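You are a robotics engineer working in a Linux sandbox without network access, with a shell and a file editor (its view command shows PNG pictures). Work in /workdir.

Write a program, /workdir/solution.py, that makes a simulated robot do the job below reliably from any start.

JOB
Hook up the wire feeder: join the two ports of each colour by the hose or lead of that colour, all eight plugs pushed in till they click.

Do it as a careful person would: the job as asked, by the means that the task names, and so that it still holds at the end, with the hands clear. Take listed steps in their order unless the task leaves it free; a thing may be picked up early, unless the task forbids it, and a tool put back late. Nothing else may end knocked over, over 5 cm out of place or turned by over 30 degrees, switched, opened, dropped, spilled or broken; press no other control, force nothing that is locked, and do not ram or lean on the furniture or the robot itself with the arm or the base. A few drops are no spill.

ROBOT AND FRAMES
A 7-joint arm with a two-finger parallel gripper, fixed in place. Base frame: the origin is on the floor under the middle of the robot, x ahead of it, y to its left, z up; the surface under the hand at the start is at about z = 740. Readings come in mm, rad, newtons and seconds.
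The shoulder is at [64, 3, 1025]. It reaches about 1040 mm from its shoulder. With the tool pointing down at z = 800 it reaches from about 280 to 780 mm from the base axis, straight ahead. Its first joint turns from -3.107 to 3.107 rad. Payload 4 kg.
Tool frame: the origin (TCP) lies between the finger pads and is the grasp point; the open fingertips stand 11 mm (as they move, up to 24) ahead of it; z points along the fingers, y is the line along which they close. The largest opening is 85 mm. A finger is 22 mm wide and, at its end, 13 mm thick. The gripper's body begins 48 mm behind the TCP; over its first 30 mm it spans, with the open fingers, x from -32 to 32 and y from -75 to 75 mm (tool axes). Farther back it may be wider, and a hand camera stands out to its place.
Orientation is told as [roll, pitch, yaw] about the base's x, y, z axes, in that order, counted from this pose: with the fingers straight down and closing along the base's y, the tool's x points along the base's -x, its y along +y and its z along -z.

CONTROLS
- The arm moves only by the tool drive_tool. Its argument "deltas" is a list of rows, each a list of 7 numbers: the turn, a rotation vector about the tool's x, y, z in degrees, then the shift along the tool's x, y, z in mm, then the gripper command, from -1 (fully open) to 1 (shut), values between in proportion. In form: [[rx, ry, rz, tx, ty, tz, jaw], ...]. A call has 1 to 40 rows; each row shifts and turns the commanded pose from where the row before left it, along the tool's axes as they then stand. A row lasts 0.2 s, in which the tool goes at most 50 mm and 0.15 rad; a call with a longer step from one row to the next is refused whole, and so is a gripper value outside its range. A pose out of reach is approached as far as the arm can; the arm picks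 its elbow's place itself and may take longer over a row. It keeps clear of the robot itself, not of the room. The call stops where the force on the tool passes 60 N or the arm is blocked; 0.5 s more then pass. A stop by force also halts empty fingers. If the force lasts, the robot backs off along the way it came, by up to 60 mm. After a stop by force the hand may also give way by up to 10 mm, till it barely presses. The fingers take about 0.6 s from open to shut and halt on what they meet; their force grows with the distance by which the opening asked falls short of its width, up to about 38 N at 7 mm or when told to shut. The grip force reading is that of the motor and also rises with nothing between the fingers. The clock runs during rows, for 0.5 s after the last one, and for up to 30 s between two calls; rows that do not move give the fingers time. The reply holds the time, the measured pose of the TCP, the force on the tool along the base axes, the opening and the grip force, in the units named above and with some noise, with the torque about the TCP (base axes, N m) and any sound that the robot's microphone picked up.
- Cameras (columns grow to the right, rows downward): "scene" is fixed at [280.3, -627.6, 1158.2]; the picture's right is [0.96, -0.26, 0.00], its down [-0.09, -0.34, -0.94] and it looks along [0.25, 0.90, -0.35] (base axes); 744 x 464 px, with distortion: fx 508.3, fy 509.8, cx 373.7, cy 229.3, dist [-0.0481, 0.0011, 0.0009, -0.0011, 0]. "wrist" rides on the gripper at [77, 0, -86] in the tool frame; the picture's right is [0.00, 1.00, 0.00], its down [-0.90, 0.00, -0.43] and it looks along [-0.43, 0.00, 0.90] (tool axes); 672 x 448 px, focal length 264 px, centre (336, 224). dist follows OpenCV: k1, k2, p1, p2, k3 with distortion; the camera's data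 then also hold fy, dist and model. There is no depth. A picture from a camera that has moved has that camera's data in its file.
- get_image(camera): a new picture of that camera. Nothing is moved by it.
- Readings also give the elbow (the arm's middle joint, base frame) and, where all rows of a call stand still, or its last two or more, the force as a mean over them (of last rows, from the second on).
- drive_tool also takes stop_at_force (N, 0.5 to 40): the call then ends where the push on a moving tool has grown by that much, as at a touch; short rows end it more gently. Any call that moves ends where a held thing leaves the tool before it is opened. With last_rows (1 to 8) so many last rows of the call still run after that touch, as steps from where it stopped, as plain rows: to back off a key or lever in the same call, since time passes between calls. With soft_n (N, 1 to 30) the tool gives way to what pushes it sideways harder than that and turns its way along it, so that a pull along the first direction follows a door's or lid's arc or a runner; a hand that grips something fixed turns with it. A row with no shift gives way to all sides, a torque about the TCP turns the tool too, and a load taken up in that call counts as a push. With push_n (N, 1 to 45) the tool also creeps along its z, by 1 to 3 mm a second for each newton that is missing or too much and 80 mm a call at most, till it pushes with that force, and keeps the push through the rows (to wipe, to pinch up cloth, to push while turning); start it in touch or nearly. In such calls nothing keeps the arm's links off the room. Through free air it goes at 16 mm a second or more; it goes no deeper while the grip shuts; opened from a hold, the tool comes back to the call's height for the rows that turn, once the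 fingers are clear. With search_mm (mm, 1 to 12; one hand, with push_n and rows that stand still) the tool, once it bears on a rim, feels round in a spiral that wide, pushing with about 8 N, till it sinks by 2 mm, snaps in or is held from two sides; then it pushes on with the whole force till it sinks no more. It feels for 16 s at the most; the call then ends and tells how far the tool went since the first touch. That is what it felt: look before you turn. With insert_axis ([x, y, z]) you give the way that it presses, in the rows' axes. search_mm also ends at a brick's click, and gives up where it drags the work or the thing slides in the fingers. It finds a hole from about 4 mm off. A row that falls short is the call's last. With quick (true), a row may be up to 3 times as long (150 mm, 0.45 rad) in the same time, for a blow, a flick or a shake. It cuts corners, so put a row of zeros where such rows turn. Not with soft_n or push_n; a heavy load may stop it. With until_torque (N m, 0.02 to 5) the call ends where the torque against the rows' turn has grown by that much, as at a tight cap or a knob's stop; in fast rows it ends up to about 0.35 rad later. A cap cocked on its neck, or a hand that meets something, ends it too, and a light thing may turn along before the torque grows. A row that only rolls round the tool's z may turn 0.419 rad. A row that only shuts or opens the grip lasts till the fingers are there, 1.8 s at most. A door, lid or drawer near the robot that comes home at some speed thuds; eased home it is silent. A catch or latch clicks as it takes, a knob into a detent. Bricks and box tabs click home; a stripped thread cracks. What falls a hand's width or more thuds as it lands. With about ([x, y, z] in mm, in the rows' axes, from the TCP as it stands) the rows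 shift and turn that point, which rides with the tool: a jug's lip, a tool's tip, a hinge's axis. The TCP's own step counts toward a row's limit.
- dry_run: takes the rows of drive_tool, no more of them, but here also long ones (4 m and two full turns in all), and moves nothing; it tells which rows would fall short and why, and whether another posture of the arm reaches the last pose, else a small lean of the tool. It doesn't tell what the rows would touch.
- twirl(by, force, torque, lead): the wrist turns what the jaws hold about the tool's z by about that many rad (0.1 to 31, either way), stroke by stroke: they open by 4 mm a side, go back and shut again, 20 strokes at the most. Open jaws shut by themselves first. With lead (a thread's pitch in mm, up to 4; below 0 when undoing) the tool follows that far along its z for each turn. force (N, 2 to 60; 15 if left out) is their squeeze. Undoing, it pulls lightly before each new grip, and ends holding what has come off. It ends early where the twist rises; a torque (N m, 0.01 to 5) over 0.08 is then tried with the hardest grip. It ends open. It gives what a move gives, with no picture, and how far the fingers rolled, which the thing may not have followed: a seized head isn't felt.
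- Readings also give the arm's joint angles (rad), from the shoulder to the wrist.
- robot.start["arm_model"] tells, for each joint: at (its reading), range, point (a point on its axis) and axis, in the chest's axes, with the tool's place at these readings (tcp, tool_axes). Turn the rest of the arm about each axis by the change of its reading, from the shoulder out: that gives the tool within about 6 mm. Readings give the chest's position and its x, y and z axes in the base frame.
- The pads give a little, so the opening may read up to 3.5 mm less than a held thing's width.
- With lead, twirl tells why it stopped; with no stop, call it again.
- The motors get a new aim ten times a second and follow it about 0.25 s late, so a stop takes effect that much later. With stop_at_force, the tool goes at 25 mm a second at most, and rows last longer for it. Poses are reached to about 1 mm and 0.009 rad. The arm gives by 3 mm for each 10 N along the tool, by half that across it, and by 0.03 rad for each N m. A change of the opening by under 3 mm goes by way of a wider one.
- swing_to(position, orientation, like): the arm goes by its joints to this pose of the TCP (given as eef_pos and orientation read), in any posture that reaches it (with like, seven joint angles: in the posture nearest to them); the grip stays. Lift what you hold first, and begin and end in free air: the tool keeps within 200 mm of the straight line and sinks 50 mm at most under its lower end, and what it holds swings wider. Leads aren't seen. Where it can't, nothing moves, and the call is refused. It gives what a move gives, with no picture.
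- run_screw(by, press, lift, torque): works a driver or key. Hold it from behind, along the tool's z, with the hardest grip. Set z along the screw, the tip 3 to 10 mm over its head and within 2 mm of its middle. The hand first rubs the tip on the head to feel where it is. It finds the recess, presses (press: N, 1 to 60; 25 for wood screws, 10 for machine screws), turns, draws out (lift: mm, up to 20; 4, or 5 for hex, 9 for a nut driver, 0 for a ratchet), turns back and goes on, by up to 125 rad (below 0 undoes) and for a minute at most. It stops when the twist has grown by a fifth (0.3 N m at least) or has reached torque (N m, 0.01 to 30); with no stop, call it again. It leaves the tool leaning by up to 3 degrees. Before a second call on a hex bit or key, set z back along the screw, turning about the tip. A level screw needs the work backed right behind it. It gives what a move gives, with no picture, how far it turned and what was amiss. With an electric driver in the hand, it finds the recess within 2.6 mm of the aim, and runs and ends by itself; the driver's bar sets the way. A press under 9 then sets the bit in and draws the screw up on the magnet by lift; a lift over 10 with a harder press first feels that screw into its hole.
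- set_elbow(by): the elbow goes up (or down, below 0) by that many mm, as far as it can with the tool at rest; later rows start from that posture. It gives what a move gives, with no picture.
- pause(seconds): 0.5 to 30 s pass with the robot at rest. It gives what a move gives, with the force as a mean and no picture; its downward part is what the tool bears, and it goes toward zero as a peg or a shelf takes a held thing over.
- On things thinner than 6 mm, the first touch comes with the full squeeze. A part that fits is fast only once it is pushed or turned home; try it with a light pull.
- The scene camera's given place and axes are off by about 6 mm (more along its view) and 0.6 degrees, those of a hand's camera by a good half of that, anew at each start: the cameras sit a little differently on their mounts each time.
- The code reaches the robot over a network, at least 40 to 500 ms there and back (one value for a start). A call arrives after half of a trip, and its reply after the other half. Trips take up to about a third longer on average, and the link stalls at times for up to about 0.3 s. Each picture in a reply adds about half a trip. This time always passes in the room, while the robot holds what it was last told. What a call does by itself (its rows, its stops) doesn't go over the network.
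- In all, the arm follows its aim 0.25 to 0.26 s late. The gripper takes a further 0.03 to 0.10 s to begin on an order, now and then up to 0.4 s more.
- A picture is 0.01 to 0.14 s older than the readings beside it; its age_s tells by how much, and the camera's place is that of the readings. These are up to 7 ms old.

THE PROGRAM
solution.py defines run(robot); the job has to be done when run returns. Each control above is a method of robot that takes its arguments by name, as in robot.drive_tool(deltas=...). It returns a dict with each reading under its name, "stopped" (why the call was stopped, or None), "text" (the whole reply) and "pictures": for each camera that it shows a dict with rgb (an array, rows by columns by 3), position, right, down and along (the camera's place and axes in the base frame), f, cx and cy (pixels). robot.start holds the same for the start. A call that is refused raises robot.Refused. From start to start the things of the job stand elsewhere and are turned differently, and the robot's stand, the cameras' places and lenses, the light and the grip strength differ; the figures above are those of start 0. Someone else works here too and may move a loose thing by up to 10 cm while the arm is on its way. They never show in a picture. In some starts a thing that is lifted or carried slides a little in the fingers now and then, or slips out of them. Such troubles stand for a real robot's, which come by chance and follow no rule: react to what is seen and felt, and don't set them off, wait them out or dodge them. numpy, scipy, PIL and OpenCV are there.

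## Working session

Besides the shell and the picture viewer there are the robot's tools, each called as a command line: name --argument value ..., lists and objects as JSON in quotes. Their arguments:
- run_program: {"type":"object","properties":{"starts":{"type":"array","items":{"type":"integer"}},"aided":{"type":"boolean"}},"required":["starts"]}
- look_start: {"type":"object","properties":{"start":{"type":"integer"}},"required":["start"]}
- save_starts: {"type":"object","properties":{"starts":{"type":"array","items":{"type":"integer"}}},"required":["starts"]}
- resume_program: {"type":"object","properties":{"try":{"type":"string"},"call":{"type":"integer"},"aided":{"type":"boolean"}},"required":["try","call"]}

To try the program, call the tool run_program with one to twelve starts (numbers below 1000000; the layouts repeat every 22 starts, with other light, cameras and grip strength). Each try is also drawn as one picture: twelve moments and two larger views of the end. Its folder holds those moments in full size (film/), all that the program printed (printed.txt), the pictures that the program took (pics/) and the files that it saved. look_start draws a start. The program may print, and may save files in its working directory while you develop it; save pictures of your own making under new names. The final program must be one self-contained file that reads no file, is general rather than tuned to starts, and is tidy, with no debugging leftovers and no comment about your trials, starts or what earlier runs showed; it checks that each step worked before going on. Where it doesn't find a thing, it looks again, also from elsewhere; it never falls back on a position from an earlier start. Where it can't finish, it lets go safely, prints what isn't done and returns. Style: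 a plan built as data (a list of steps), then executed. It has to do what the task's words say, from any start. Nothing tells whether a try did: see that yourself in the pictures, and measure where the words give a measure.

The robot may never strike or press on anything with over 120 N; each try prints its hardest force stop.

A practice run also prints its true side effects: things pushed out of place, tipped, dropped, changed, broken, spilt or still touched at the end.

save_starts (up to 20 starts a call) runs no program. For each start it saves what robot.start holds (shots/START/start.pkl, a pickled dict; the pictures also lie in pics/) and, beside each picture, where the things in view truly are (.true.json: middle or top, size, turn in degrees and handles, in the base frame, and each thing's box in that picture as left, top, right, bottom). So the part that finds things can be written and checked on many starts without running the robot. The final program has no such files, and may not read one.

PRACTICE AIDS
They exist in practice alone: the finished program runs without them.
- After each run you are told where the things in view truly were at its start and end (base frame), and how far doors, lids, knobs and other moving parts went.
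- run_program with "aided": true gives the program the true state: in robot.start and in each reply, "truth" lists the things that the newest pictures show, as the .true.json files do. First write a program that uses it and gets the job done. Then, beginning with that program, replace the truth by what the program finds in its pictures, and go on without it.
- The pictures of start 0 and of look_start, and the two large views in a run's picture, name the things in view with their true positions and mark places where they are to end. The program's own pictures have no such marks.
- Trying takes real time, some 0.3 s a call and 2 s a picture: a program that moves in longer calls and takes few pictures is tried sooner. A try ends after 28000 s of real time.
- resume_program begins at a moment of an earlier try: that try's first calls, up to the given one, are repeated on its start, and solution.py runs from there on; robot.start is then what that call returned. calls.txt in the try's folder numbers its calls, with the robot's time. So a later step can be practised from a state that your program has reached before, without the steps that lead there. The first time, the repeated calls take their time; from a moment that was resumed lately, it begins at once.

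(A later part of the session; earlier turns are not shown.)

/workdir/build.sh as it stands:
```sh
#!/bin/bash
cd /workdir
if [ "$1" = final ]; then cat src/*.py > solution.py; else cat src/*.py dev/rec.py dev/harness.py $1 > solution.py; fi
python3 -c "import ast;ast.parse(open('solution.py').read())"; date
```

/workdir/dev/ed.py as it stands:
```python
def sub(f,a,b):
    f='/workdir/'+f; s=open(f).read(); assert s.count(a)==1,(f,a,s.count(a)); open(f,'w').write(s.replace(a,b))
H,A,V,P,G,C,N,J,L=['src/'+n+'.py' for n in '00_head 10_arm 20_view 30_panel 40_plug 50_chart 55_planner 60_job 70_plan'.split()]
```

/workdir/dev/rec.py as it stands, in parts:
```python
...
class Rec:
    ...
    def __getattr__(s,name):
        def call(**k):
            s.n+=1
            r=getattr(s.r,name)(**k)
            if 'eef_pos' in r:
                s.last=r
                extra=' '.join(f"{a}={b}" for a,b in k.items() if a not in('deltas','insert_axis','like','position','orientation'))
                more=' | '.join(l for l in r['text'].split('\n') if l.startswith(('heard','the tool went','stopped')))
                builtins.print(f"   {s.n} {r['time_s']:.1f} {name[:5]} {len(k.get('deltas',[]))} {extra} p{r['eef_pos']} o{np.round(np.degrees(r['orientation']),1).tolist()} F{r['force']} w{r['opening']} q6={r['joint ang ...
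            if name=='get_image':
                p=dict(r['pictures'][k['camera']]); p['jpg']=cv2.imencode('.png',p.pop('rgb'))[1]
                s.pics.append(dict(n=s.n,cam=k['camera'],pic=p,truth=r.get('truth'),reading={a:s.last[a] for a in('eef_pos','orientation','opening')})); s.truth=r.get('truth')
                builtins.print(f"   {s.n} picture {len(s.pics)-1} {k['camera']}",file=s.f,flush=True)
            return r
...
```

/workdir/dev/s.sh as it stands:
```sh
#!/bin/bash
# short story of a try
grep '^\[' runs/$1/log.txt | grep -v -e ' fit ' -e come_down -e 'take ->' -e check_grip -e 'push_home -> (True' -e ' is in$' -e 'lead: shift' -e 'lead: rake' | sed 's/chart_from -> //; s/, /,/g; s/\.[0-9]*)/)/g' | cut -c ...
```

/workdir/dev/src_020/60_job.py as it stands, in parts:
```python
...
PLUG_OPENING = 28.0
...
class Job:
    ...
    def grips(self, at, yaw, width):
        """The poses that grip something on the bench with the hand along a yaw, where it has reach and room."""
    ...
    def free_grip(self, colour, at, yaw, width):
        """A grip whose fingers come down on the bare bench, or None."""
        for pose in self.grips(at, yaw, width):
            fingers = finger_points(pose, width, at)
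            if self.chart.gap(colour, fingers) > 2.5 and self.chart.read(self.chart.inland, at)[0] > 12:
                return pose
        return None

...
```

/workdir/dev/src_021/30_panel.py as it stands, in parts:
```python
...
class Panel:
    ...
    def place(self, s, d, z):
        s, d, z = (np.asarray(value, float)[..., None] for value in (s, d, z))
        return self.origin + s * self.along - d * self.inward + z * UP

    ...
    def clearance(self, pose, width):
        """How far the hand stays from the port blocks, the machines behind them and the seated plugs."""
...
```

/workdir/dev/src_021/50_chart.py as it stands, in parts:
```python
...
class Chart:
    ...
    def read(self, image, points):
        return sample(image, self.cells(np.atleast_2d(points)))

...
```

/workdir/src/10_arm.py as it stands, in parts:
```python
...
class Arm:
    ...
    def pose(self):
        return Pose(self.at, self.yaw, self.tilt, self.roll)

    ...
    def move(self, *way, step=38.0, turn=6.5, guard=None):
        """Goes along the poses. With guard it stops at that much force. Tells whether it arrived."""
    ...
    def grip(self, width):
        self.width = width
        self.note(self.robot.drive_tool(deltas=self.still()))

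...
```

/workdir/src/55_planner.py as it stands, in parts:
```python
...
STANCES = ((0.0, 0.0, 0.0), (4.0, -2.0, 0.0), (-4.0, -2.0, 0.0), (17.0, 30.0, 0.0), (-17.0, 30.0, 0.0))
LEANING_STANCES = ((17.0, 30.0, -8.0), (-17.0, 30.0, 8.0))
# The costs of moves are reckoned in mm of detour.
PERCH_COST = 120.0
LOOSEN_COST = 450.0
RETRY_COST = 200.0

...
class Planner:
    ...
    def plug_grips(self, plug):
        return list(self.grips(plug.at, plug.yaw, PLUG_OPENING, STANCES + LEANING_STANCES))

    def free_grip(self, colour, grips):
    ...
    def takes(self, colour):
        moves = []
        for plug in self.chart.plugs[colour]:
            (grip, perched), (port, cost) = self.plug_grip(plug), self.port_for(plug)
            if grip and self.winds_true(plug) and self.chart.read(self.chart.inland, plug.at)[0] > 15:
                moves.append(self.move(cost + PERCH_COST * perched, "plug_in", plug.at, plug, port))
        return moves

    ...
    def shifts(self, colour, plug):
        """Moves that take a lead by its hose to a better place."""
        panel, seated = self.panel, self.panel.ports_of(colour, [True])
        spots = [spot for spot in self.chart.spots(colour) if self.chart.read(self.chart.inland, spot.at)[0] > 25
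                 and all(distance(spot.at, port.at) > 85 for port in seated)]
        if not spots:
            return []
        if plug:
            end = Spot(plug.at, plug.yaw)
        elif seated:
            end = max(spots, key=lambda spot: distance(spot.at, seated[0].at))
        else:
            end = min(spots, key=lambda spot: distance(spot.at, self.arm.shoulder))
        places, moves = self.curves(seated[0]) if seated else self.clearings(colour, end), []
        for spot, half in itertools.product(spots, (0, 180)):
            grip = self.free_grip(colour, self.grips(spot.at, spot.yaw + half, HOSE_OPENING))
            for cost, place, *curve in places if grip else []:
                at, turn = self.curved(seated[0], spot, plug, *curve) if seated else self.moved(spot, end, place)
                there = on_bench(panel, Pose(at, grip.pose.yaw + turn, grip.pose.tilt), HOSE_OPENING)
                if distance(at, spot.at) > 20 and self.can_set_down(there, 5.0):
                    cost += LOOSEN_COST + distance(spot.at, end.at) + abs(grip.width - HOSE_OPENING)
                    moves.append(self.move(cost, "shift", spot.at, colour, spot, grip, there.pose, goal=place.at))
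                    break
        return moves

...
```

```bash
cd /workdir; python3 - <<'E'
exec(open('dev/ed.py').read())
sub(N,'''        return list(self.grips(plug.at, plug.yaw, PLUG_OPENING, STANCES + LEANING_STANCES))
''','''        """The grips on a plug; those that nearly graze the panel come last."""
        return sorted(self.grips(plug.at, plug.yaw, PLUG_OPENING, STANCES + LEANING_STANCES), key=self.grazes)

    def grazes(self, grip):
        return self.panel.clearance(*grip) < 5.0
''')
sub(N,'''                moves.append(self.move(cost + PERCH_COST * perched, "plug_in", plug.at, plug, port))
''','''                cost += PERCH_COST * perched + CRAMPED_COST * (grip.pose.roll != 0 or self.grazes(grip))
                moves.append(self.move(cost, "plug_in", plug.at, plug, port))
''')
sub(N,'PERCH_COST = 120.0\n','PERCH_COST = 120.0\nCRAMPED_COST = 200.0\n')
sub(N,'''                    moves.append(self.move(cost, "shift", spot.at, colour, spot, grip, there.pose, goal=place.at))
                    break
''','''                    cost += PERCH_COST * (self.free_grip(colour, [there]) is None)
                    moves.append(self.move(cost, "shift", spot.at, colour, spot, grip, there.pose, goal=place.at))
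''')
E
./build.sh; python3 dev/t5.py 021_start{11,13,2,14,7}:0 021_start3:{3,4,5,6} 021_start9:2 | grep -v "(0, 'plug_in'.*28.0, 0.0"; cat src/60_job.py | sed -n 95,175p
```

```text
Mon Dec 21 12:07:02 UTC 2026
021_start11:0 [0, 0, 0, 0, 0, 0, 0, 0] [0, 0, 0, 0, 0, 0, 0, 0]
   red (200, 'plug_in', (107, 46), (12.0, 58.0, 8.0, False, False)) 0.1
   green (0, 'plug_in', (-44, 69), (5.0, 26.0, 0.0, False, False)) 0.1
021_start13:0 [0, 0, 0, 0, 0, 0, 0, 0] [0, 0, 0, 0, 0, 0, 0, 0]
   red (0, 'plug_in', (102, 50), (30.0, 58.0, 0.0, False, False)) 0.1
021_start2:0 [0, 0, 0, 0, 0, 0, 0, 0] [0, 0, 0, 0, 0, 0, 0, 0]
   red (166, 'plug_in', (394, 76), (22.0, 28.0, 0.0, False, False)) 0.1
   green (165, 'plug_in', (-389, 13), (12.0, 26.0, 0.0, False, False)) 0.1
021_start14:0 [0, 0, 0, 0, 0, 0, 0, 0] [0, 0, 0, 0, 0, 0, 0, 0]
   yellow (586, 'shift', (-145, 40), (69, 30.0, 52.0, (-149, 119), 69)) 1.7
021_start7:0 [0, 0, 0, 0, 0, 0, 0, 0] [0, 0, 0, 0, 0, 0, 0, 0]
   red (0, 'plug_in', (94, 64), (12.0, 58.0, 0.0, False, False)) 0.1
   green (176, 'plug_in', (-407, 82), (12.0, 28.0, 0.0, False, False)) 0.1
021_start3:3 [0, 1, 1, 0, 0, 0, 1, 0] [0, 1, 1, 0, 0, 0, 1, 0]
   red (705, 'shift', (-7, 154), (-83, 30.0, 20.0, (13, 199), -110)) 0.7
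   yellow (142, 'plug_in', (-425, 160), (12.0, 28.0, 0.0, False, False)) 0.2
021_start3:4 [0, 1, 1, 0, 0, 0, 1, 0] [0, 1, 1, 0, 0, 0, 1, 0]
   red (709, 'shift', (21, 180), (-100, 12.0, 22.0, (8, 159), -69)) 0.5
   yellow (142, 'plug_in', (-425, 160), (12.0, 28.0, 0.0, False, False)) 0.1
021_start3:5 [0, 1, 1, 0, 0, 0, 1, 0] [0, 1, 1, 0, 0, 0, 1, 0]
   red (695, 'shift', (-8, 158), (-89, 30.0, 22.0, (-13, 145), -90)) 0.8
   yellow (142, 'plug_in', (-425, 158), (12.0, 28.0, 0.0, False, False)) 0.2
021_start3:6 [0, 1, 1, 0, 0, 0, 1, 0] [0, 1, 1, 0, 0, 0, 1, 0]
   red (576, 'shift', (-12, 174), (-92, 12.0, 20.0, (-18, 152), -75)) 0.6
   yellow (142, 'plug_in', (-425, 158), (12.0, 28.0, 0.0, False, False)) 0.1
021_start9:2 [0, 1, 0, 0, 0, 0, 0, 0] [0, 1, 0, 0, 0, 0, 0, 0]
   red (0, 'plug_in', (96, 63), (12.0, 58.0, 0.0, False, False)) 0.1
   green (619, 'shift', (-21, 165), (96, 12.0, 22.0, (-8, 135), 75)) 0.7
   blue (149, 'plug_in', (424, 217), (12.0, 28.0, 0.0, False, False)) 0.2
   yellow (4, 'plug_in', (64, 214), (12.0, 28.0, 0.0, False, False)) 0.2
            if port.taken and not shows_plug(views, self.panel, port):
                print("A %s plug has come out of its port." % port.colour)
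                port.taken, self.planner = False, None

    # Gripping and carrying.

    def come_down(self, grip):
        """Lowers the fingers to a grip till they touch. Gives how far above the bench they stopped."""
        arm, pose = self.arm, grip.pose
        self.planner = None
        arm.go(pose.shifted(32 * UP), step=25)
        arm.settle(pose.shifted(32 * UP))
        if arm.move(pose.shifted(9 * UP), step=5, guard=4):
            arm.move(pose.shifted(-6 * UP), step=1.5, guard=2.5)
        return arm.at[2] - pose.at[2]

    def close(self, width=0.0):
        """Closes the fingers, with room under them for their swing."""
        arm = self.arm
        swing = fingertip(width) - fingertip(arm.width)
        if swing > 1.0:
            arm.go(arm.pose.shifted(-swing * arm.axes[:, 2]))
        arm.grip(width)

    def deepen(self):
        """Lowers the fingers to the bench while they lie loosely about a plug."""
        self.close(LOOSE_OPENING)
        self.arm.move(self.arm.pose.shifted(-14 * UP), step=1.5, guard=2.5)

    def measure(self, plug):
        """Looks at a loose plug from one side and then from above. Gives it, and a grip on it."""
        arm, planner, lying = self.arm, self.planner, self.planner.chart.z
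        grip = planner.plug_grip(plug)[0]
        sides = [grip.pose.shifted(HOVER + 40 * UP + side * 70 * heading(plug.yaw + 90)) for side in (-1, 1)]
        arm.width = grip.width
        self.travel(max(sides, key=lambda pose: (self.panel.clearance(pose, grip.width) > 10,
                                                 -distance(pose.at, arm.shoulder))))
        views = [self.look()]
        plug, share = fit_plug(views, plug, np.array([8.0, 8.0, 1.0, 12.0, 4.0]))
        if share > 0.4:
            grip = planner.plug_grip(plug)[0] or grip
            arm.width = grip.width
            arm.go(grip.pose.shifted(HOVER))
            guess, start = plug._replace(at=at_height(plug.at, lying), pitch=0.0), [0, 0, plug.at[2] - lying, 0, 0]
            plug, share = fit_plug(views + [self.look()], guess, np.array([8.0, 8.0, 4.0, 12.0, 8.0]), start)
        if plug.at[2] < lying + 1.5 and abs(plug.pitch) < 3.5:
            plug = plug._replace(at=at_height(plug.at, lying), pitch=0.0)
        grip = planner.plug_grip(plug)[0]
        if share < 0.6 or not grip or not planner.winds_true(plug):
            raise Trouble("the %s plug does not lie as it was charted" % plug.colour)
        arm.width = grip.width
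        return plug, grip

    def hold(self, plug):
        """Shuts the fingers on a plug, which they push to their middle."""
        arm = self.arm
        self.close()
        offset, across = (plug.at - arm.at) @ arm.axes, heading(arm.yaw + 90) @ arm.axes
        self.held = Plug(plug.colour, offset - across * offset[1] / across[1], 0.0, plug.pitch - arm.tilt)
        if abs(arm.opening - 2 * BARREL_RADIUS) > 2.0:
            raise Trouble("the fingers do not hold the %s plug by its barrel" % plug.colour)

    def take(self, plug):
        """Grips a loose plug. If another hose keeps the fingers from going deep, it is set down and gripped anew."""
        arm, planner = self.arm, self.planner
        plug, grip = self.measure(plug)
        if self.come_down(grip) > 9 + plug.at[2] - planner.chart.z:
            raise Trouble("something is under the fingers beside the %s plug" % plug.colour)
        if grip.pose.roll:
            self.deepen()
        self.hold(plug)
        if self.held.at[2] > MOST_DOWN:
            by = planner.bare_place(plug.colour, grip)
            if by is None:
                raise Trouble("there is no room to set down the %s plug" % plug.colour)
            there = arm.pose.shifted(by)._replace(roll=0.0)
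            self.carry(arm.pose.shifted(12 * UP), there.shifted(12 * UP),
                       there.shifted((planner.chart.z - self.in_hand().at[2]) * UP))
            plug = self.in_hand()._replace(pitch=0.0)
            self.deepen()
            self.hold(plug)
```

run_program --starts '[1,5,11,12,13,15,16,17,18,19,20,21]'

```text
start 1: the program ran to its end; ended at 653 s after 287 calls; force stops 0; side effects: none; picture: runs/022_start1/film.png
truly, at the start (base frame, mm): red water hose middle [508.0, 311.0, 744.0]; red hose plug middle [546.0, 469.0, 749.0], turned -12.0 degrees; red hose plug middle [481.0, 151.0, 749.0], turned 168.0 degrees; blue water hose middle [389.0, 362.0, 744.0]; blue hose plug middle [398.0, 555.0, 749.0], turned 2.0 degrees; blue hose plug middle [413.0, 171.0, 749.0], turned -178.0 degrees; green gas hose middle [593.0, -37.0, 746.0]; green hose plug middle [551.0, 121.0, 749.0], turned 19.0 degrees; green hose plug middle [640.0, -193.0, 749.0], turned -167.0 degrees; yellow control lead middle [590.0, -94.0, 744.0]; yellow plug middle [625.0, 94.0, 749.0], turned -5.0 degrees; yellow plug middle [592.0, -286.0, 749.0], turned 176.0 degrees
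truly, at the end (base frame, mm): red water hose middle [547.0, 326.0, 772.0]; red hose plug middle [637.0, 365.0, 780.0], turned -90.0 degrees; red hose plug middle [637.0, 287.0, 780.0], turned -90.0 degrees; blue water hose middle [540.0, 327.0, 767.0]; blue hose plug middle [637.0, 425.0, 780.0], turned -89.0 degrees; blue hose plug middle [637.0, 230.0, 780.0], turned -91.0 degrees; green gas hose middle [546.0, 78.0, 772.0]; green hose plug middle [637.0, 113.0, 780.0], turned -91.0 degrees; green hose plug middle [637.0, 40.0, 780.0], turned -89.0 degrees; yellow control lead middle [543.0, 65.0, 767.0]; yellow plug middle [637.0, 171.0, 780.0], turned -89.0 degrees; yellow plug middle [637.0, -40.0, 780.0], turned -91.0 degrees
[287] All eight plugs are in.

start 5: the program ran to its end; ended at 763 s after 333 calls; force stops 0; side effects: none; picture: runs/022_start5/film.png
truly, at the start (base frame, mm): red water hose middle [579.0, 393.0, 744.0]; red hose plug middle [597.0, 554.0, 749.0], turned -4.0 degrees; red hose plug middle [571.0, 230.0, 749.0], turned 176.0 degrees; blue water hose middle [424.0, 337.0, 744.0]; blue hose plug middle [478.0, 522.0, 749.0], turned -11.0 degrees; blue hose plug middle [402.0, 145.0, 749.0], turned 169.0 degrees; green gas hose middle [600.0, -13.0, 744.0]; green hose plug middle [583.0, 149.0, 749.0], turned 8.0 degrees; green hose plug middle [626.0, -173.0, 749.0], turned -172.0 degrees; yellow control lead middle [449.0, 35.0, 744.0]; yellow plug middle [514.0, 217.0, 749.0], turned -15.0 degrees; yellow plug middle [416.0, -155.0, 749.0], turned 165.0 degrees
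truly, at the end (base frame, mm): red water hose middle [547.0, 325.0, 771.0]; red hose plug middle [637.0, 365.0, 780.0], turned -90.0 degrees; red hose plug middle [637.0, 287.0, 780.0], turned -90.0 degrees; blue water hose middle [541.0, 327.0, 767.0]; blue hose plug middle [637.0, 425.0, 780.0], turned -90.0 degrees; blue hose plug middle [637.0, 229.0, 780.0], turned -91.0 degrees; green gas hose middle [547.0, 79.0, 767.0]; green hose plug middle [637.0, 113.0, 780.0], turned -91.0 degrees; green hose plug middle [637.0, 40.0, 779.0], turned -90.0 degrees; yellow control lead middle [543.0, 67.0, 770.0]; yellow plug middle [637.0, 171.0, 780.0], turned -90.0 degrees; yellow plug middle [637.0, -40.0, 780.0], turned -90.0 degrees
[333] All eight plugs are in.

start 11: the program ran to its end; ended at 853 s after 419 calls; force stops 0; side effects: none; picture: runs/022_start11/film.png
truly, at the start (base frame, mm): red water hose middle [641.0, 456.0, 744.0]; red hose plug middle [688.0, 611.0, 749.0], turned -15.0 degrees; red hose plug middle [603.0, 298.0, 749.0], turned 165.0 degrees; blue water hose middle [432.0, 347.0, 744.0]; blue hose plug middle [499.0, 529.0, 749.0], turned -15.0 degrees; blue hose plug middle [396.0, 158.0, 749.0], turned 165.0 degrees; green gas hose middle [602.0, 2.0, 744.0]; green hose plug middle [581.0, 163.0, 749.0], turned 9.0 degrees; green hose plug middle [632.0, -158.0, 749.0], turned -171.0 degrees; yellow control lead middle [467.0, 78.0, 744.0]; yellow plug middle [465.0, 271.0, 749.0], turned 6.0 degrees; yellow plug middle [502.0, -112.0, 749.0], turned -175.0 degrees
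truly, at the end (base frame, mm): red water hose middle [547.0, 324.0, 771.0]; red hose plug middle [638.0, 365.0, 780.0], turned -90.0 degrees; red hose plug middle [638.0, 287.0, 780.0], turned -90.0 degrees; blue water hose middle [541.0, 327.0, 766.0]; blue hose plug middle [638.0, 425.0, 780.0], turned -90.0 degrees; blue hose plug middle [637.0, 229.0, 780.0], turned -91.0 degrees; green gas hose middle [547.0, 80.0, 767.0]; green hose plug middle [637.0, 113.0, 780.0], turned -91.0 degrees; green hose plug middle [637.0, 40.0, 780.0], turned -90.0 degrees; yellow control lead middle [542.0, 65.0, 770.0]; yellow plug middle [637.0, 170.0, 780.0], turned -89.0 degrees; yellow plug middle [637.0, -40.0, 780.0], turned -90.0 degrees
[419] All eight plugs are in.

start 12: the program ran to its end; ended at 786 s after 400 calls; force stops 1, the hardest at 65 N; side effects: none; picture: runs/022_start12/film.png
truly, at the start (base frame, mm): red water hose middle [584.0, 327.0, 744.0]; red hose plug middle [564.0, 488.0, 749.0], turned 9.0 degrees; red hose plug middle [614.0, 167.0, 749.0], turned -171.0 degrees; blue water hose middle [637.0, 523.0, 744.0]; blue hose plug middle [684.0, 711.0, 749.0], turned -9.0 degrees; blue hose plug middle [622.0, 331.0, 749.0], turned 171.0 degrees; green gas hose middle [453.0, 92.0, 744.0]; green hose plug middle [488.0, 251.0, 749.0], turned -11.0 degrees; green hose plug middle [426.0, -68.0, 749.0], turned 169.0 degrees; yellow control lead middle [538.0, -92.0, 744.0]; yellow plug middle [539.0, 101.0, 749.0], turned 5.0 degrees; yellow plug middle [570.0, -283.0, 749.0], turned -175.0 degrees
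truly, at the end (base frame, mm): red water hose middle [547.0, 329.0, 769.0]; red hose plug middle [638.0, 365.0, 780.0], turned -90.0 degrees; red hose plug middle [638.0, 287.0, 780.0], turned -90.0 degrees; blue water hose middle [542.0, 324.0, 767.0]; blue hose plug middle [638.0, 425.0, 780.0], turned -90.0 degrees; blue hose plug middle [637.0, 229.0, 779.0], turned -90.0 degrees; green gas hose middle [550.0, 93.0, 787.0]; green hose plug middle [637.0, 113.0, 780.0], turned -90.0 degrees; green hose plug middle [637.0, 40.0, 780.0], turned -90.0 degrees; yellow control lead middle [543.0, 65.0, 766.0]; yellow plug middle [637.0, 171.0, 779.0], turned -90.0 degrees; yellow plug middle [637.0, -40.0, 780.0], turned -91.0 degrees
[400] All eight plugs are in.

start 13: the program ran to its end; ended at 1547 s after 725 calls; force stops 0; side effects: none; picture: runs/022_start13/film.png
truly, at the start (base frame, mm): red water hose middle [581.0, 456.0, 744.0]; red hose plug middle [568.0, 618.0, 749.0], turned 6.0 degrees; red hose plug middle [603.0, 295.0, 749.0], turned -174.0 degrees; blue water hose middle [488.0, 470.0, 744.0]; blue hose plug middle [503.0, 663.0, 749.0], turned 0.0 degrees; blue hose plug middle [506.0, 278.0, 749.0], turned -180.0 degrees; green gas hose middle [563.0, 3.0, 744.0]; green hose plug middle [570.0, 166.0, 749.0], turned -1.0 degrees; green hose plug middle [565.0, -159.0, 749.0], turned 179.0 degrees; yellow control lead middle [493.0, -67.0, 744.0]; yellow plug middle [452.0, 121.0, 749.0], turned 17.0 degrees; yellow plug middle [564.0, -247.0, 749.0], turned -163.0 degrees
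truly, at the end (base frame, mm): red water hose middle [592.0, 286.0, 790.0]; red hose plug middle [637.0, 364.0, 780.0], turned -88.0 degrees; red hose plug middle [637.0, 287.0, 780.0], turned -91.0 degrees; blue water hose middle [591.0, 552.0, 758.0]; blue hose plug middle [507.0, 715.0, 749.0], turned -154.0 degrees; blue hose plug middle [637.0, 425.0, 780.0], turned 90.0 degrees; green gas hose middle [547.0, 79.0, 767.0]; green hose plug middle [637.0, 113.0, 780.0], turned -90.0 degrees; green hose plug middle [637.0, 40.0, 780.0], turned -90.0 degrees; yellow control lead middle [543.0, 67.0, 769.0]; yellow plug middle [637.0, 171.0, 780.0], turned -90.0 degrees; yellow plug middle [637.0, -40.0, 780.0], turned -90.0 degrees
[725] Not done: a blue port has no plug.

start 15: the program ran to its end; ended at 675 s after 365 calls; force stops 0; side effects: none; picture: runs/022_start15/film.png
truly, at the start (base frame, mm): red water hose middle [602.0, 356.0, 744.0]; red hose plug middle [596.0, 518.0, 749.0], turned 4.0 degrees; red hose plug middle [618.0, 194.0, 749.0], turned -176.0 degrees; blue water hose middle [457.0, 348.0, 744.0]; blue hose plug middle [476.0, 541.0, 749.0], turned -1.0 degrees; blue hose plug middle [471.0, 156.0, 749.0], turned 179.0 degrees; green gas hose middle [597.0, -48.0, 744.0]; green hose plug middle [619.0, 113.0, 749.0], turned -6.0 degrees; green hose plug middle [583.0, -210.0, 749.0], turned 174.0 degrees; yellow control lead middle [514.0, 24.0, 744.0]; yellow plug middle [549.0, 214.0, 749.0], turned -5.0 degrees; yellow plug middle [512.0, -169.0, 749.0], turned 174.0 degrees
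truly, at the end (base frame, mm): red water hose middle [547.0, 326.0, 773.0]; red hose plug middle [638.0, 365.0, 780.0], turned -90.0 degrees; red hose plug middle [637.0, 287.0, 780.0], turned -90.0 degrees; blue water hose middle [541.0, 327.0, 766.0]; blue hose plug middle [638.0, 425.0, 780.0], turned -90.0 degrees; blue hose plug middle [637.0, 229.0, 780.0], turned -91.0 degrees; green gas hose middle [547.0, 78.0, 768.0]; green hose plug middle [638.0, 113.0, 780.0], turned -90.0 degrees; green hose plug middle [637.0, 40.0, 780.0], turned -90.0 degrees; yellow control lead middle [542.0, 65.0, 771.0]; yellow plug middle [637.0, 170.0, 780.0], turned -89.0 degrees; yellow plug middle [637.0, -40.0, 780.0], turned -90.0 degrees
[365] All eight plugs are in.

start 16: the program ran to its end; ended at 521 s after 279 calls; force stops 0; side effects: none; picture: runs/022_start16/film.png
truly, at the start (base frame, mm): red water hose middle [347.0, 406.0, 744.0]; red hose plug middle [227.0, 516.0, 749.0], turned 49.0 degrees; red hose plug middle [473.0, 303.0, 749.0], turned -131.0 degrees; blue water hose middle [251.0, 271.0, 744.0]; blue hose plug middle [100.0, 391.0, 749.0], turned 57.0 degrees; blue hose plug middle [421.0, 179.0, 749.0], turned -124.0 degrees; green gas hose middle [643.0, 120.0, 744.0]; green hose plug middle [522.0, 230.0, 749.0], turned 49.0 degrees; green hose plug middle [768.0, 18.0, 749.0], turned -131.0 degrees; yellow control lead middle [446.0, 40.0, 744.0]; yellow plug middle [334.0, 197.0, 749.0], turned 40.0 degrees; yellow plug middle [583.0, -97.0, 749.0], turned -140.0 degrees
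truly, at the end (base frame, mm): red water hose middle [369.0, 334.0, 771.0]; red hose plug middle [405.0, 426.0, 780.0], turned -45.0 degrees; red hose plug middle [460.0, 371.0, 780.0], turned -45.0 degrees; blue water hose middle [363.0, 331.0, 767.0]; blue hose plug middle [362.0, 468.0, 780.0], turned -45.0 degrees; blue hose plug middle [500.0, 330.0, 780.0], turned -46.0 degrees; green gas hose middle [543.0, 159.0, 767.0]; green hose plug middle [583.0, 248.0, 780.0], turned -45.0 degrees; green hose plug middle [635.0, 196.0, 780.0], turned -45.0 degrees; yellow control lead middle [549.0, 148.0, 770.0]; yellow plug middle [542.0, 289.0, 780.0], turned -45.0 degrees; yellow plug middle [691.0, 140.0, 780.0], turned -45.0 degrees
[279] All eight plugs are in.

start 17: the program ran to its end; ended at 711 s after 338 calls; force stops 0; side effects: none; picture: runs/022_start17/film.png
truly, at the start (base frame, mm): red water hose middle [341.0, 478.0, 744.0]; red hose plug middle [237.0, 602.0, 749.0], turned 42.0 degrees; red hose plug middle [453.0, 359.0, 749.0], turned -138.0 degrees; blue water hose middle [286.0, 417.0, 744.0]; blue hose plug middle [180.0, 578.0, 749.0], turned 38.0 degrees; blue hose plug middle [418.0, 275.0, 749.0], turned -142.0 degrees; green gas hose middle [511.0, 127.0, 744.0]; green hose plug middle [378.0, 219.0, 749.0], turned 57.0 degrees; green hose plug middle [650.0, 42.0, 749.0], turned -123.0 degrees; yellow control lead middle [673.0, 65.0, 744.0]; yellow plug middle [517.0, 178.0, 749.0], turned 59.0 degrees; yellow plug middle [846.0, -21.0, 749.0], turned -121.0 degrees
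truly, at the end (base frame, mm): red water hose middle [368.0, 334.0, 772.0]; red hose plug middle [404.0, 426.0, 780.0], turned -46.0 degrees; red hose plug middle [460.0, 371.0, 780.0], turned -45.0 degrees; blue water hose middle [364.0, 330.0, 766.0]; blue hose plug middle [362.0, 468.0, 780.0], turned -45.0 degrees; blue hose plug middle [501.0, 330.0, 780.0], turned -45.0 degrees; green gas hose middle [543.0, 160.0, 768.0]; green hose plug middle [583.0, 248.0, 780.0], turned -45.0 degrees; green hose plug middle [635.0, 196.0, 780.0], turned -45.0 degrees; yellow control lead middle [549.0, 147.0, 771.0]; yellow plug middle [542.0, 289.0, 780.0], turned -44.0 degrees; yellow plug middle [691.0, 140.0, 780.0], turned -46.0 degrees
[338] All eight plugs are in.

start 18: the program ran to its end; ended at 783 s after 417 calls; force stops 0; side effects: none; picture: runs/022_start18/film.png
truly, at the start (base frame, mm): red water hose middle [627.0, 450.0, 744.0]; red hose plug middle [666.0, 607.0, 749.0], turned -12.0 degrees; red hose plug middle [597.0, 290.0, 749.0], turned 168.0 degrees; blue water hose middle [510.0, 472.0, 744.0]; blue hose plug middle [521.0, 665.0, 749.0], turned 2.0 degrees; blue hose plug middle [533.0, 280.0, 749.0], turned -178.0 degrees; green gas hose middle [575.0, -5.0, 744.0]; green hose plug middle [571.0, 157.0, 749.0], turned 3.0 degrees; green hose plug middle [588.0, -168.0, 749.0], turned -177.0 degrees; yellow control lead middle [444.0, -7.0, 744.0]; yellow plug middle [502.0, 178.0, 749.0], turned -13.0 degrees; yellow plug middle [418.0, -198.0, 749.0], turned 167.0 degrees
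truly, at the end (base frame, mm): red water hose middle [547.0, 326.0, 769.0]; red hose plug middle [637.0, 365.0, 780.0], turned -90.0 degrees; red hose plug middle [637.0, 287.0, 779.0], turned -89.0 degrees; blue water hose middle [541.0, 327.0, 765.0]; blue hose plug middle [637.0, 425.0, 780.0], turned -90.0 degrees; blue hose plug middle [637.0, 229.0, 780.0], turned -90.0 degrees; green gas hose middle [547.0, 79.0, 767.0]; green hose plug middle [637.0, 113.0, 780.0], turned -91.0 degrees; green hose plug middle [637.0, 40.0, 780.0], turned -90.0 degrees; yellow control lead middle [542.0, 66.0, 770.0]; yellow plug middle [637.0, 171.0, 780.0], turned -89.0 degrees; yellow plug middle [637.0, -40.0, 780.0], turned -90.0 degrees
[417] All eight plugs are in.

start 19: the program ran to its end; ended at 650 s after 320 calls; force stops 0; side effects: none; picture: runs/022_start19/film.png
truly, at the start (base frame, mm): red water hose middle [334.0, 397.0, 744.0]; red hose plug middle [219.0, 512.0, 749.0], turned 46.0 degrees; red hose plug middle [455.0, 289.0, 749.0], turned -134.0 degrees; blue water hose middle [395.0, 101.0, 744.0]; blue hose plug middle [289.0, 263.0, 749.0], turned 42.0 degrees; blue hose plug middle [512.0, -55.0, 749.0], turned -150.0 degrees; green gas hose middle [451.0, 125.0, 744.0]; green hose plug middle [357.0, 257.0, 749.0], turned 35.0 degrees; green hose plug middle [561.0, 6.0, 749.0], turned -138.0 degrees; yellow control lead middle [633.0, 74.0, 744.0]; yellow plug middle [504.0, 219.0, 749.0], turned 46.0 degrees; yellow plug middle [783.0, -47.0, 749.0], turned -134.0 degrees
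truly, at the end (base frame, mm): red water hose middle [369.0, 333.0, 772.0]; red hose plug middle [405.0, 426.0, 780.0], turned -45.0 degrees; red hose plug middle [460.0, 370.0, 780.0], turned -44.0 degrees; blue water hose middle [363.0, 331.0, 768.0]; blue hose plug middle [362.0, 468.0, 780.0], turned -45.0 degrees; blue hose plug middle [501.0, 330.0, 780.0], turned -46.0 degrees; green gas hose middle [542.0, 160.0, 771.0]; green hose plug middle [583.0, 248.0, 780.0], turned -46.0 degrees; green hose plug middle [635.0, 196.0, 780.0], turned -45.0 degrees; yellow control lead middle [550.0, 147.0, 767.0]; yellow plug middle [542.0, 288.0, 780.0], turned -44.0 degrees; yellow plug middle [691.0, 140.0, 780.0], turned -46.0 degrees
[320] All eight plugs are in.

start 20: the program ran to its end; ended at 604 s after 315 calls; force stops 0; side effects: none; picture: runs/022_start20/film.png
truly, at the start (base frame, mm): red water hose middle [436.0, 331.0, 744.0]; red hose plug middle [474.0, 489.0, 749.0], turned -12.0 degrees; red hose plug middle [407.0, 171.0, 749.0], turned 168.0 degrees; blue water hose middle [543.0, 443.0, 744.0]; blue hose plug middle [584.0, 632.0, 749.0], turned -7.0 degrees; blue hose plug middle [534.0, 250.0, 749.0], turned 173.0 degrees; green gas hose middle [464.0, 111.0, 744.0]; green hose plug middle [439.0, 271.0, 749.0], turned 11.0 degrees; green hose plug middle [499.0, -48.0, 749.0], turned -169.0 degrees; yellow control lead middle [521.0, 54.0, 744.0]; yellow plug middle [487.0, 244.0, 749.0], turned 15.0 degrees; yellow plug middle [587.0, -128.0, 749.0], turned -165.0 degrees
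truly, at the end (base frame, mm): red water hose middle [497.0, 376.0, 771.0]; red hose plug middle [588.0, 415.0, 780.0], turned -91.0 degrees; red hose plug middle [588.0, 337.0, 780.0], turned -90.0 degrees; blue water hose middle [491.0, 377.0, 766.0]; blue hose plug middle [588.0, 475.0, 780.0], turned -90.0 degrees; blue hose plug middle [587.0, 279.0, 780.0], turned -91.0 degrees; green gas hose middle [497.0, 128.0, 768.0]; green hose plug middle [587.0, 163.0, 780.0], turned -90.0 degrees; green hose plug middle [588.0, 90.0, 780.0], turned -90.0 degrees; yellow control lead middle [492.0, 115.0, 770.0]; yellow plug middle [587.0, 220.0, 780.0], turned -89.0 degrees; yellow plug middle [587.0, 10.0, 780.0], turned -90.0 degrees
[315] All eight plugs are in.

start 21: the program ran to its end; ended at 726 s after 347 calls; force stops 0; side effects: none; picture: runs/022_start21/film.png
truly, at the start (base frame, mm): red water hose middle [358.0, 461.0, 744.0]; red hose plug middle [278.0, 602.0, 749.0], turned 31.0 degrees; red hose plug middle [446.0, 324.0, 749.0], turned -149.0 degrees; blue water hose middle [273.0, 317.0, 744.0]; blue hose plug middle [146.0, 462.0, 749.0], turned 46.0 degrees; blue hose plug middle [423.0, 195.0, 749.0], turned -134.0 degrees; green gas hose middle [633.0, 147.0, 744.0]; green hose plug middle [506.0, 249.0, 749.0], turned 53.0 degrees; green hose plug middle [765.0, 52.0, 749.0], turned -127.0 degrees; yellow control lead middle [566.0, 2.0, 744.0]; yellow plug middle [411.0, 118.0, 749.0], turned 58.0 degrees; yellow plug middle [737.0, -86.0, 749.0], turned -122.0 degrees
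truly, at the end (base frame, mm): red water hose middle [369.0, 333.0, 770.0]; red hose plug middle [404.0, 426.0, 780.0], turned -46.0 degrees; red hose plug middle [460.0, 371.0, 780.0], turned -45.0 degrees; blue water hose middle [363.0, 331.0, 766.0]; blue hose plug middle [362.0, 468.0, 780.0], turned -45.0 degrees; blue hose plug middle [501.0, 330.0, 780.0], turned -46.0 degrees; green gas hose middle [543.0, 160.0, 768.0]; green hose plug middle [583.0, 248.0, 780.0], turned -46.0 degrees; green hose plug middle [635.0, 196.0, 780.0], turned -44.0 degrees; yellow control lead middle [549.0, 147.0, 771.0]; yellow plug middle [542.0, 289.0, 780.0], turned -44.0 degrees; yellow plug middle [691.0, 140.0, 780.0], turned -45.0 degrees
[347] All eight plugs are in.
```

```bash
cd /workdir; cat > dev/ov.sh <<'E'
#!/bin/bash
for d in runs/$1_start*; do f=$d/log.txt; echo "${d#runs/} in=$(grep -c '] plug_in' $f) shift=$(grep -c '] shift' $f) rake=$(grep -c '] rake' $f) snap=$(grep -c 'snap' $f) regrip=$(grep -c '] grip_in_port' $f) reseat=$(grep -c '] reseat' $f) thud=$(grep -c thud $f) proud=$(grep '] proud' $f | tail -8 | awk '{printf "%s ",$5}')"; grep '>>' $f | grep -v 'All eight' | cut -c1-110 | sed 's/^/      /' | head -${2:-8}; done
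E
chmod +x dev/ov.sh; sed -i "s/extra=' '.join/more0=('heard: %s | '%r['heard'] if r.get('heard') else ''); extra=' '.join/; s/more=' | '.join(l for l in r\['text'\].split('\\\\n') if l.startswith(('heard',/more=more0+' | '.join(l for l in r['text'].split('\\\\n') if l.startswith((/" dev/rec.py; grep -n more dev/rec.py | cut -c1-200; sed -i "s/-e ' is in\$'/-e '] press' -e '] proud' -e ' is in\$'/" dev/s.sh; dev/ov.sh 022; dev/s.sh 022_start13 50
```

```text
13:                more0=('heard: %s | '%r['heard'] if r.get('heard') else ''); extra=' '.join(f"{a}={b}" for a,b in k.items() if a not in('deltas','insert_axis','like','position','orientation'))
14:                more=more0+' | '.join(l for l in r['text'].split('\n') if l.startswith(('the tool went','stopped')))
15:                builtins.print(f"   {s.n} {r['time_s']:.1f} {name[:5]} {len(k.get('deltas',[]))} {extra} p{r['eef_pos']} o{np.round(np.degrees(r['orientation']),1).tolist()} F{r['force']} w{r['open
22:    def save(s,**more):
23:        pickle.dump(dict(pics=s.pics,**more),open('log.pkl','wb'))
022_start1 in=8 shift=1 rake=0 snap=8 regrip=0 reseat=0 thud=0 proud=-0.3 -0.5 -0.1 -0.6 0.2 -0.0 0.1 0.3 
022_start11 in=11 shift=4 rake=0 snap=8 regrip=1 reseat=0 thud=0 proud=-0.0 0.1 0.3 -0.5 0.2 0.1 0.3 0.4 
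      [43 94s] >> connect: the red plug does not sit well in the fingers
      [152 311s] >> connect: the fingers do not hold the green plug by its barrel
      [173 349s] >> connect: the green plug is askew in the fingers
022_start12 in=10 shift=2 rake=1 snap=8 regrip=5 reseat=3 thud=0 proud=-0.0 0.0 0.5 0.1 0.8 0.1 0.6 0.1 
      [280 568s] >> connect: the arm was stopped on its way
      [327 654s] >> connect: something is under the fingers beside the yellow plug
      [389 770s] >> inspect: a plug stood proud of its port
022_start13 in=15 shift=3 rake=0 snap=7 regrip=1 reseat=1 thud=0 proud=0.4 0.2 0.5 0.4 -0.1 0.7 1.0 0.4 
      [45 106s] >> connect: the red plug does not sit well in the fingers
      [282 640s] >> connect: the blue plug does not go in
      [297 670s] >> connect: the blue plug does not lie as it was charted
      [309 695s] >> connect: the blue plug does not lie as it was charted
      [423 983s] >> connect: the blue plug does not go in
      [438 1014s] >> connect: the blue plug does not lie as it was charted
      [450 1036s] >> connect: the blue plug does not lie as it was charted
      [489 1110s] >> connect: the fingers do not hold the blue plug by its barrel
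022_start15 in=9 shift=3 rake=0 snap=8 regrip=0 reseat=0 thud=0 proud=0.1 -0.1 0.2 -0.0 0.4 0.5 0.5 0.3 
      [131 248s] >> connect: something is under the fingers beside the green plug
022_start16 in=8 shift=1 rake=0 snap=8 regrip=0 reseat=0 thud=0 proud=-0.2 -0.1 0.2 -0.0 0.2 0.1 0.2 0.1 
022_start17 in=8 shift=4 rake=0 snap=8 regrip=0 reseat=0 thud=0 proud=-0.2 -0.2 -0.3 -0.3 0.3 -0.2 0.0 -0.3 
022_start18 in=10 shift=3 rake=0 snap=8 regrip=0 reseat=0 thud=0 proud=-0.2 -0.0 0.1 -0.6 -0.4 -0.1 -0.2 -0.3 
      [77 170s] >> connect: the red plug does not go in
      [261 494s] >> connect: something is under the fingers beside the blue plug
022_start19 in=8 shift=3 rake=0 snap=8 regrip=0 reseat=0 thud=0 proud=-0.3 -0.2 -0.1 -0.5 -0.1 0.0 0.2 0.2 
022_start20 in=8 shift=2 rake=0 snap=8 regrip=0 reseat=0 thud=0 proud=0.5 0.4 0.4 0.2 -0.1 -0.1 0.4 0.4 
022_start21 in=9 shift=3 rake=0 snap=8 regrip=0 reseat=0 thud=0 proud=-0.4 -0.2 -0.3 -0.7 0.6 0.5 0.6 0.7 
      [43 102s] >> connect: the red plug does not sit well in the fingers
022_start5 in=8 shift=3 rake=0 snap=8 regrip=1 reseat=0 thud=0 proud=-0.1 0.6 0.4 -0.1 0.3 0.1 0.1 0.2 
[28 68s] r[(415,83,96),(103,49,-78)] g[(-351,87,-90),(-41,84,90)] b[(460,150,90),(87,145,-84)] y[(-441,90,-72),(-82,197,108)]
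[28 68s] plug_in ('red',(103,49,749),'->',(88,0,780))
[32 77s] measure -> ((102,50,749),0,'tilt',12.0,'w',58.0,'roll',8.0,'perch',False)
[42 94s] hold -> (array([-1.3, 0. ,19.5]),np.float64(-12))
[45 106s] >> connect: the red plug does not sit well in the fingers
[58 129s] r[(337,160,66),(56,118,-54)] g[(-352,87,-90),(-41,84,90)] b[(460,146,84)] y[(-441,89,-72),(-83,198,108)]
[58 129s] plug_in ('red',(56,118,749),'->',(88,0,780))
[62 137s] measure -> ((57,120,754),-16,'tilt',22.0,'w',26.0,'roll',0.0,'perch',False)
[68 149s] hold -> (array([ 1.4, 0. ,12.7]),np.float64(-37))
[85 187s] r[(313,166,84)] g[(-352,87,-90),(-41,82,90)] b[(462,147,84),(89,150,-90)] y[(-83,198,108),(-441,90,-72)]
[85 187s] plug_in ('red',(313,166,749),'->',(166,0,780))
[89 197s] measure -> ((311,167,749),0,'tilt',12.0,'w',28.0,'roll',0.0,'perch',True)
[93 205s] hold -> (array([ 1.2, 0. ,22.1]),np.float64(-12))
[97 214s] hold -> (array([ 0.7, 0. ,17.9]),np.float64(-11))
[116 260s] g[(-352,87,-90),(-40,83,90)] b[(463,151,84),(88,148,90)] y[(-441,89,-72),(-83,197,108)]
[116 260s] plug_in ('green',(-40,83,749),'->',(-86,0,780))
[120 269s] measure -> ((-39,82,749),0,'tilt',12.0,'w',28.0,'roll',0.0,'perch',False)
[127 282s] hold -> (array([ 0.2, 0. ,16.9]),np.float64(-12))
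[144 322s] g[(-308,142,-78)] b[(463,150,84),(88,148,90)] y[(-81,198,108),(-439,91,-72)]
[144 322s] plug_in ('green',(-308,142,749),'->',(-159,0,780))
[148 331s] measure -> ((-309,141,749),0,'tilt',12.0,'w',28.0,'roll',0.0,'perch',True)
[155 343s] hold -> (array([-1. , 0. ,21.8]),np.float64(-11))
[159 351s] hold -> (array([-1.7, 0. ,17.5]),np.float64(-12))
[178 398s] b[(461,149,84),(87,148,-90)] y[(-82,198,108),(-439,91,-66)]
[178 398s] plug_in ('yellow',(-82,198,749),'->',(-28,0,780))
[182 407s] measure -> ((-81,198,749),0,'tilt',12.0,'w',28.0,'roll',0.0,'perch',False)
[188 419s] hold -> (array([ 1.3, 0. ,16.5]),np.float64(-12))
[208 466s] b[(462,150,84),(87,148,90)] y[(-282,198,-96)]
[208 466s] plug_in ('yellow',(-282,198,749),'->',(-239,0,780))
[212 475s] measure -> ((-284,199,749),0,'tilt',12.0,'w',28.0,'roll',0.0,'perch',False)
[219 488s] hold -> (array([-0.3, 0. ,17. ]),np.float64(-12))
[241 538s] b[(461,149,84),(88,148,90)]
[241 538s] plug_in ('blue',(88,148,749),'->',(30,0,780))
[245 547s] measure -> ((86,149,749),-7,'tilt',12.0,'w',28.0,'roll',0.0,'perch',True)
[250 557s] hold -> (array([ 1.1, 0. ,21.2]),np.float64(-18))
[263 604s] push_home -> (False,(36,50,784))
[273 623s] push_home -> (False,(35,48,779))
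[282 640s] push_home -> (False,(35,51,777))
[282 640s] >> connect: the blue plug does not go in
[295 662s] b[(390,128,102),(77,156,162)]
[295 662s] plug_in ('blue',(390,128,749),'->',(226,0,780))
[297 670s] >> connect: the blue plug does not lie as it was charted
[307 687s] b[(530,134,84),(224,262,144)]
[307 687s] plug_in ('blue',(224,262,749),'->',(30,0,780))
[309 695s] >> connect: the blue plug does not lie as it was charted
[319 714s] b[(576,124,78),(290,288,132)]
[319 714s] shift ('blue',(267,255,766),180,22.0,'->',(273,197,766),153)
[340 762s] b[(280,200,174),(600,96,90)]
[340 762s] shift ('blue',(286,157,765),233,22.0,'->',(301,195,765),164)
[363 819s] b[(299,215,174),(602,35,84)]
```

```bash
cd /workdir; grep -n -B8 -A6 'passe[sd]\|60 N' runs/022_start12/log.txt | cut -c1-260 | head -40; grep -h 'stopped' runs/022_start12/log.txt | grep -v 'as much as was asked' | cut -c1-260
```

```text
383-[279 562s] hold -> (array([-0.4,  0. , 17.5]), np.float64(-12.2))
384-   280 568.2 drive 40 stop_at_force=8.0 p[560.4, 144.3, 820.4] o[-0.2, -11.6, 69.9] F[-1.4, -3.5, -1.9] w17.9 q6=-0.949 q7=0.26 stopped in row 27: the force on the tool changed by as much as was asked; the commanded pose now lies on the row's line, as far 
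385-[280 568s] >> connect: the arm was stopped on its way
386-   281 570.5 drive 17 stop_at_force=3 p[558.4, 145.7, 801.0] o[-0.2, -11.8, 70.1] F[-1.0, -2.3, -0.1] w17.9 q6=-0.904 q7=0.241 stopped in row 8: the force on the tool changed by as much as was asked; the commanded pose now lies on the row's line, as far al
387-   282 571.6 drive 1  p[559.3, 145.2, 799.6] o[-0.3, -11.7, 70.1] F[-0.1, -4.8, 0.1] w28.7 q6=-0.904 q7=0.241 
388-   283 573.0 drive 3  p[561.1, 139.2, 833.9] o[-0.3, -11.1, 69.9] F[5.4, -10.4, -10.4] w26.6 q6=-0.979 q7=0.283 
389-   284 574.3 drive 3  p[560.4, 131.4, 861.1] o[-1.0, -10.7, 69.1] F[20.7, -20.3, -30.3] w23.9 q6=-1.021 q7=0.29 
390-   285 575.5 drive 2  p[560.3, 131.7, 862.4] o[-1.1, -11.0, 69.3] F[20.1, -20.7, -29.2] w23.9 q6=-1.018 q7=0.293 
391:   286 576.6 drive 2  p[568.8, 113.9, 875.8] o[-5.4, -8.8, 71.2] F[0.0, -2.1, -5.1] w25.3 q6=-1.042 q7=0.29 stopped in row 2: the force on the tool passed its limit at 65 N (the readings are from after the stop); the commanded pose is now the measured one
392-   287 580.0 drive 13  p[516.1, -139.2, 968.2] o[0.6, 8.2, -0.2] F[0.2, -0.4, -0.3] w85.4 q6=-1.501 q7=-0.18 
393-   288 picture 70 wrist
394-   289 582.4 drive 6  p[515.7, 49.7, 966.7] o[0.2, 8.2, 0.1] F[-0.8, 0.0, -0.4] w85.4 q6=-1.442 q7=-0.543 
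395-   290 picture 71 wrist
396-   291 584.7 drive 6  p[517.3, 240.3, 965.2] o[0.2, 8.3, -0.1] F[-1.1, 0.1, 0.6] w85.4 q6=-1.504 q7=-0.848 
397-   292 picture 72 wrist
[280 568s] >> connect: the arm was stopped on its way
   286 576.6 drive 2  p[568.8, 113.9, 875.8] o[-5.4, -8.8, 71.2] F[0.0, -2.1, -5.1] w25.3 q6=-1.042 q7=0.29 stopped in row 2: the force on the tool passed its limit at 65 N (the readings are from after the stop); the commanded pose is now the measured one
```

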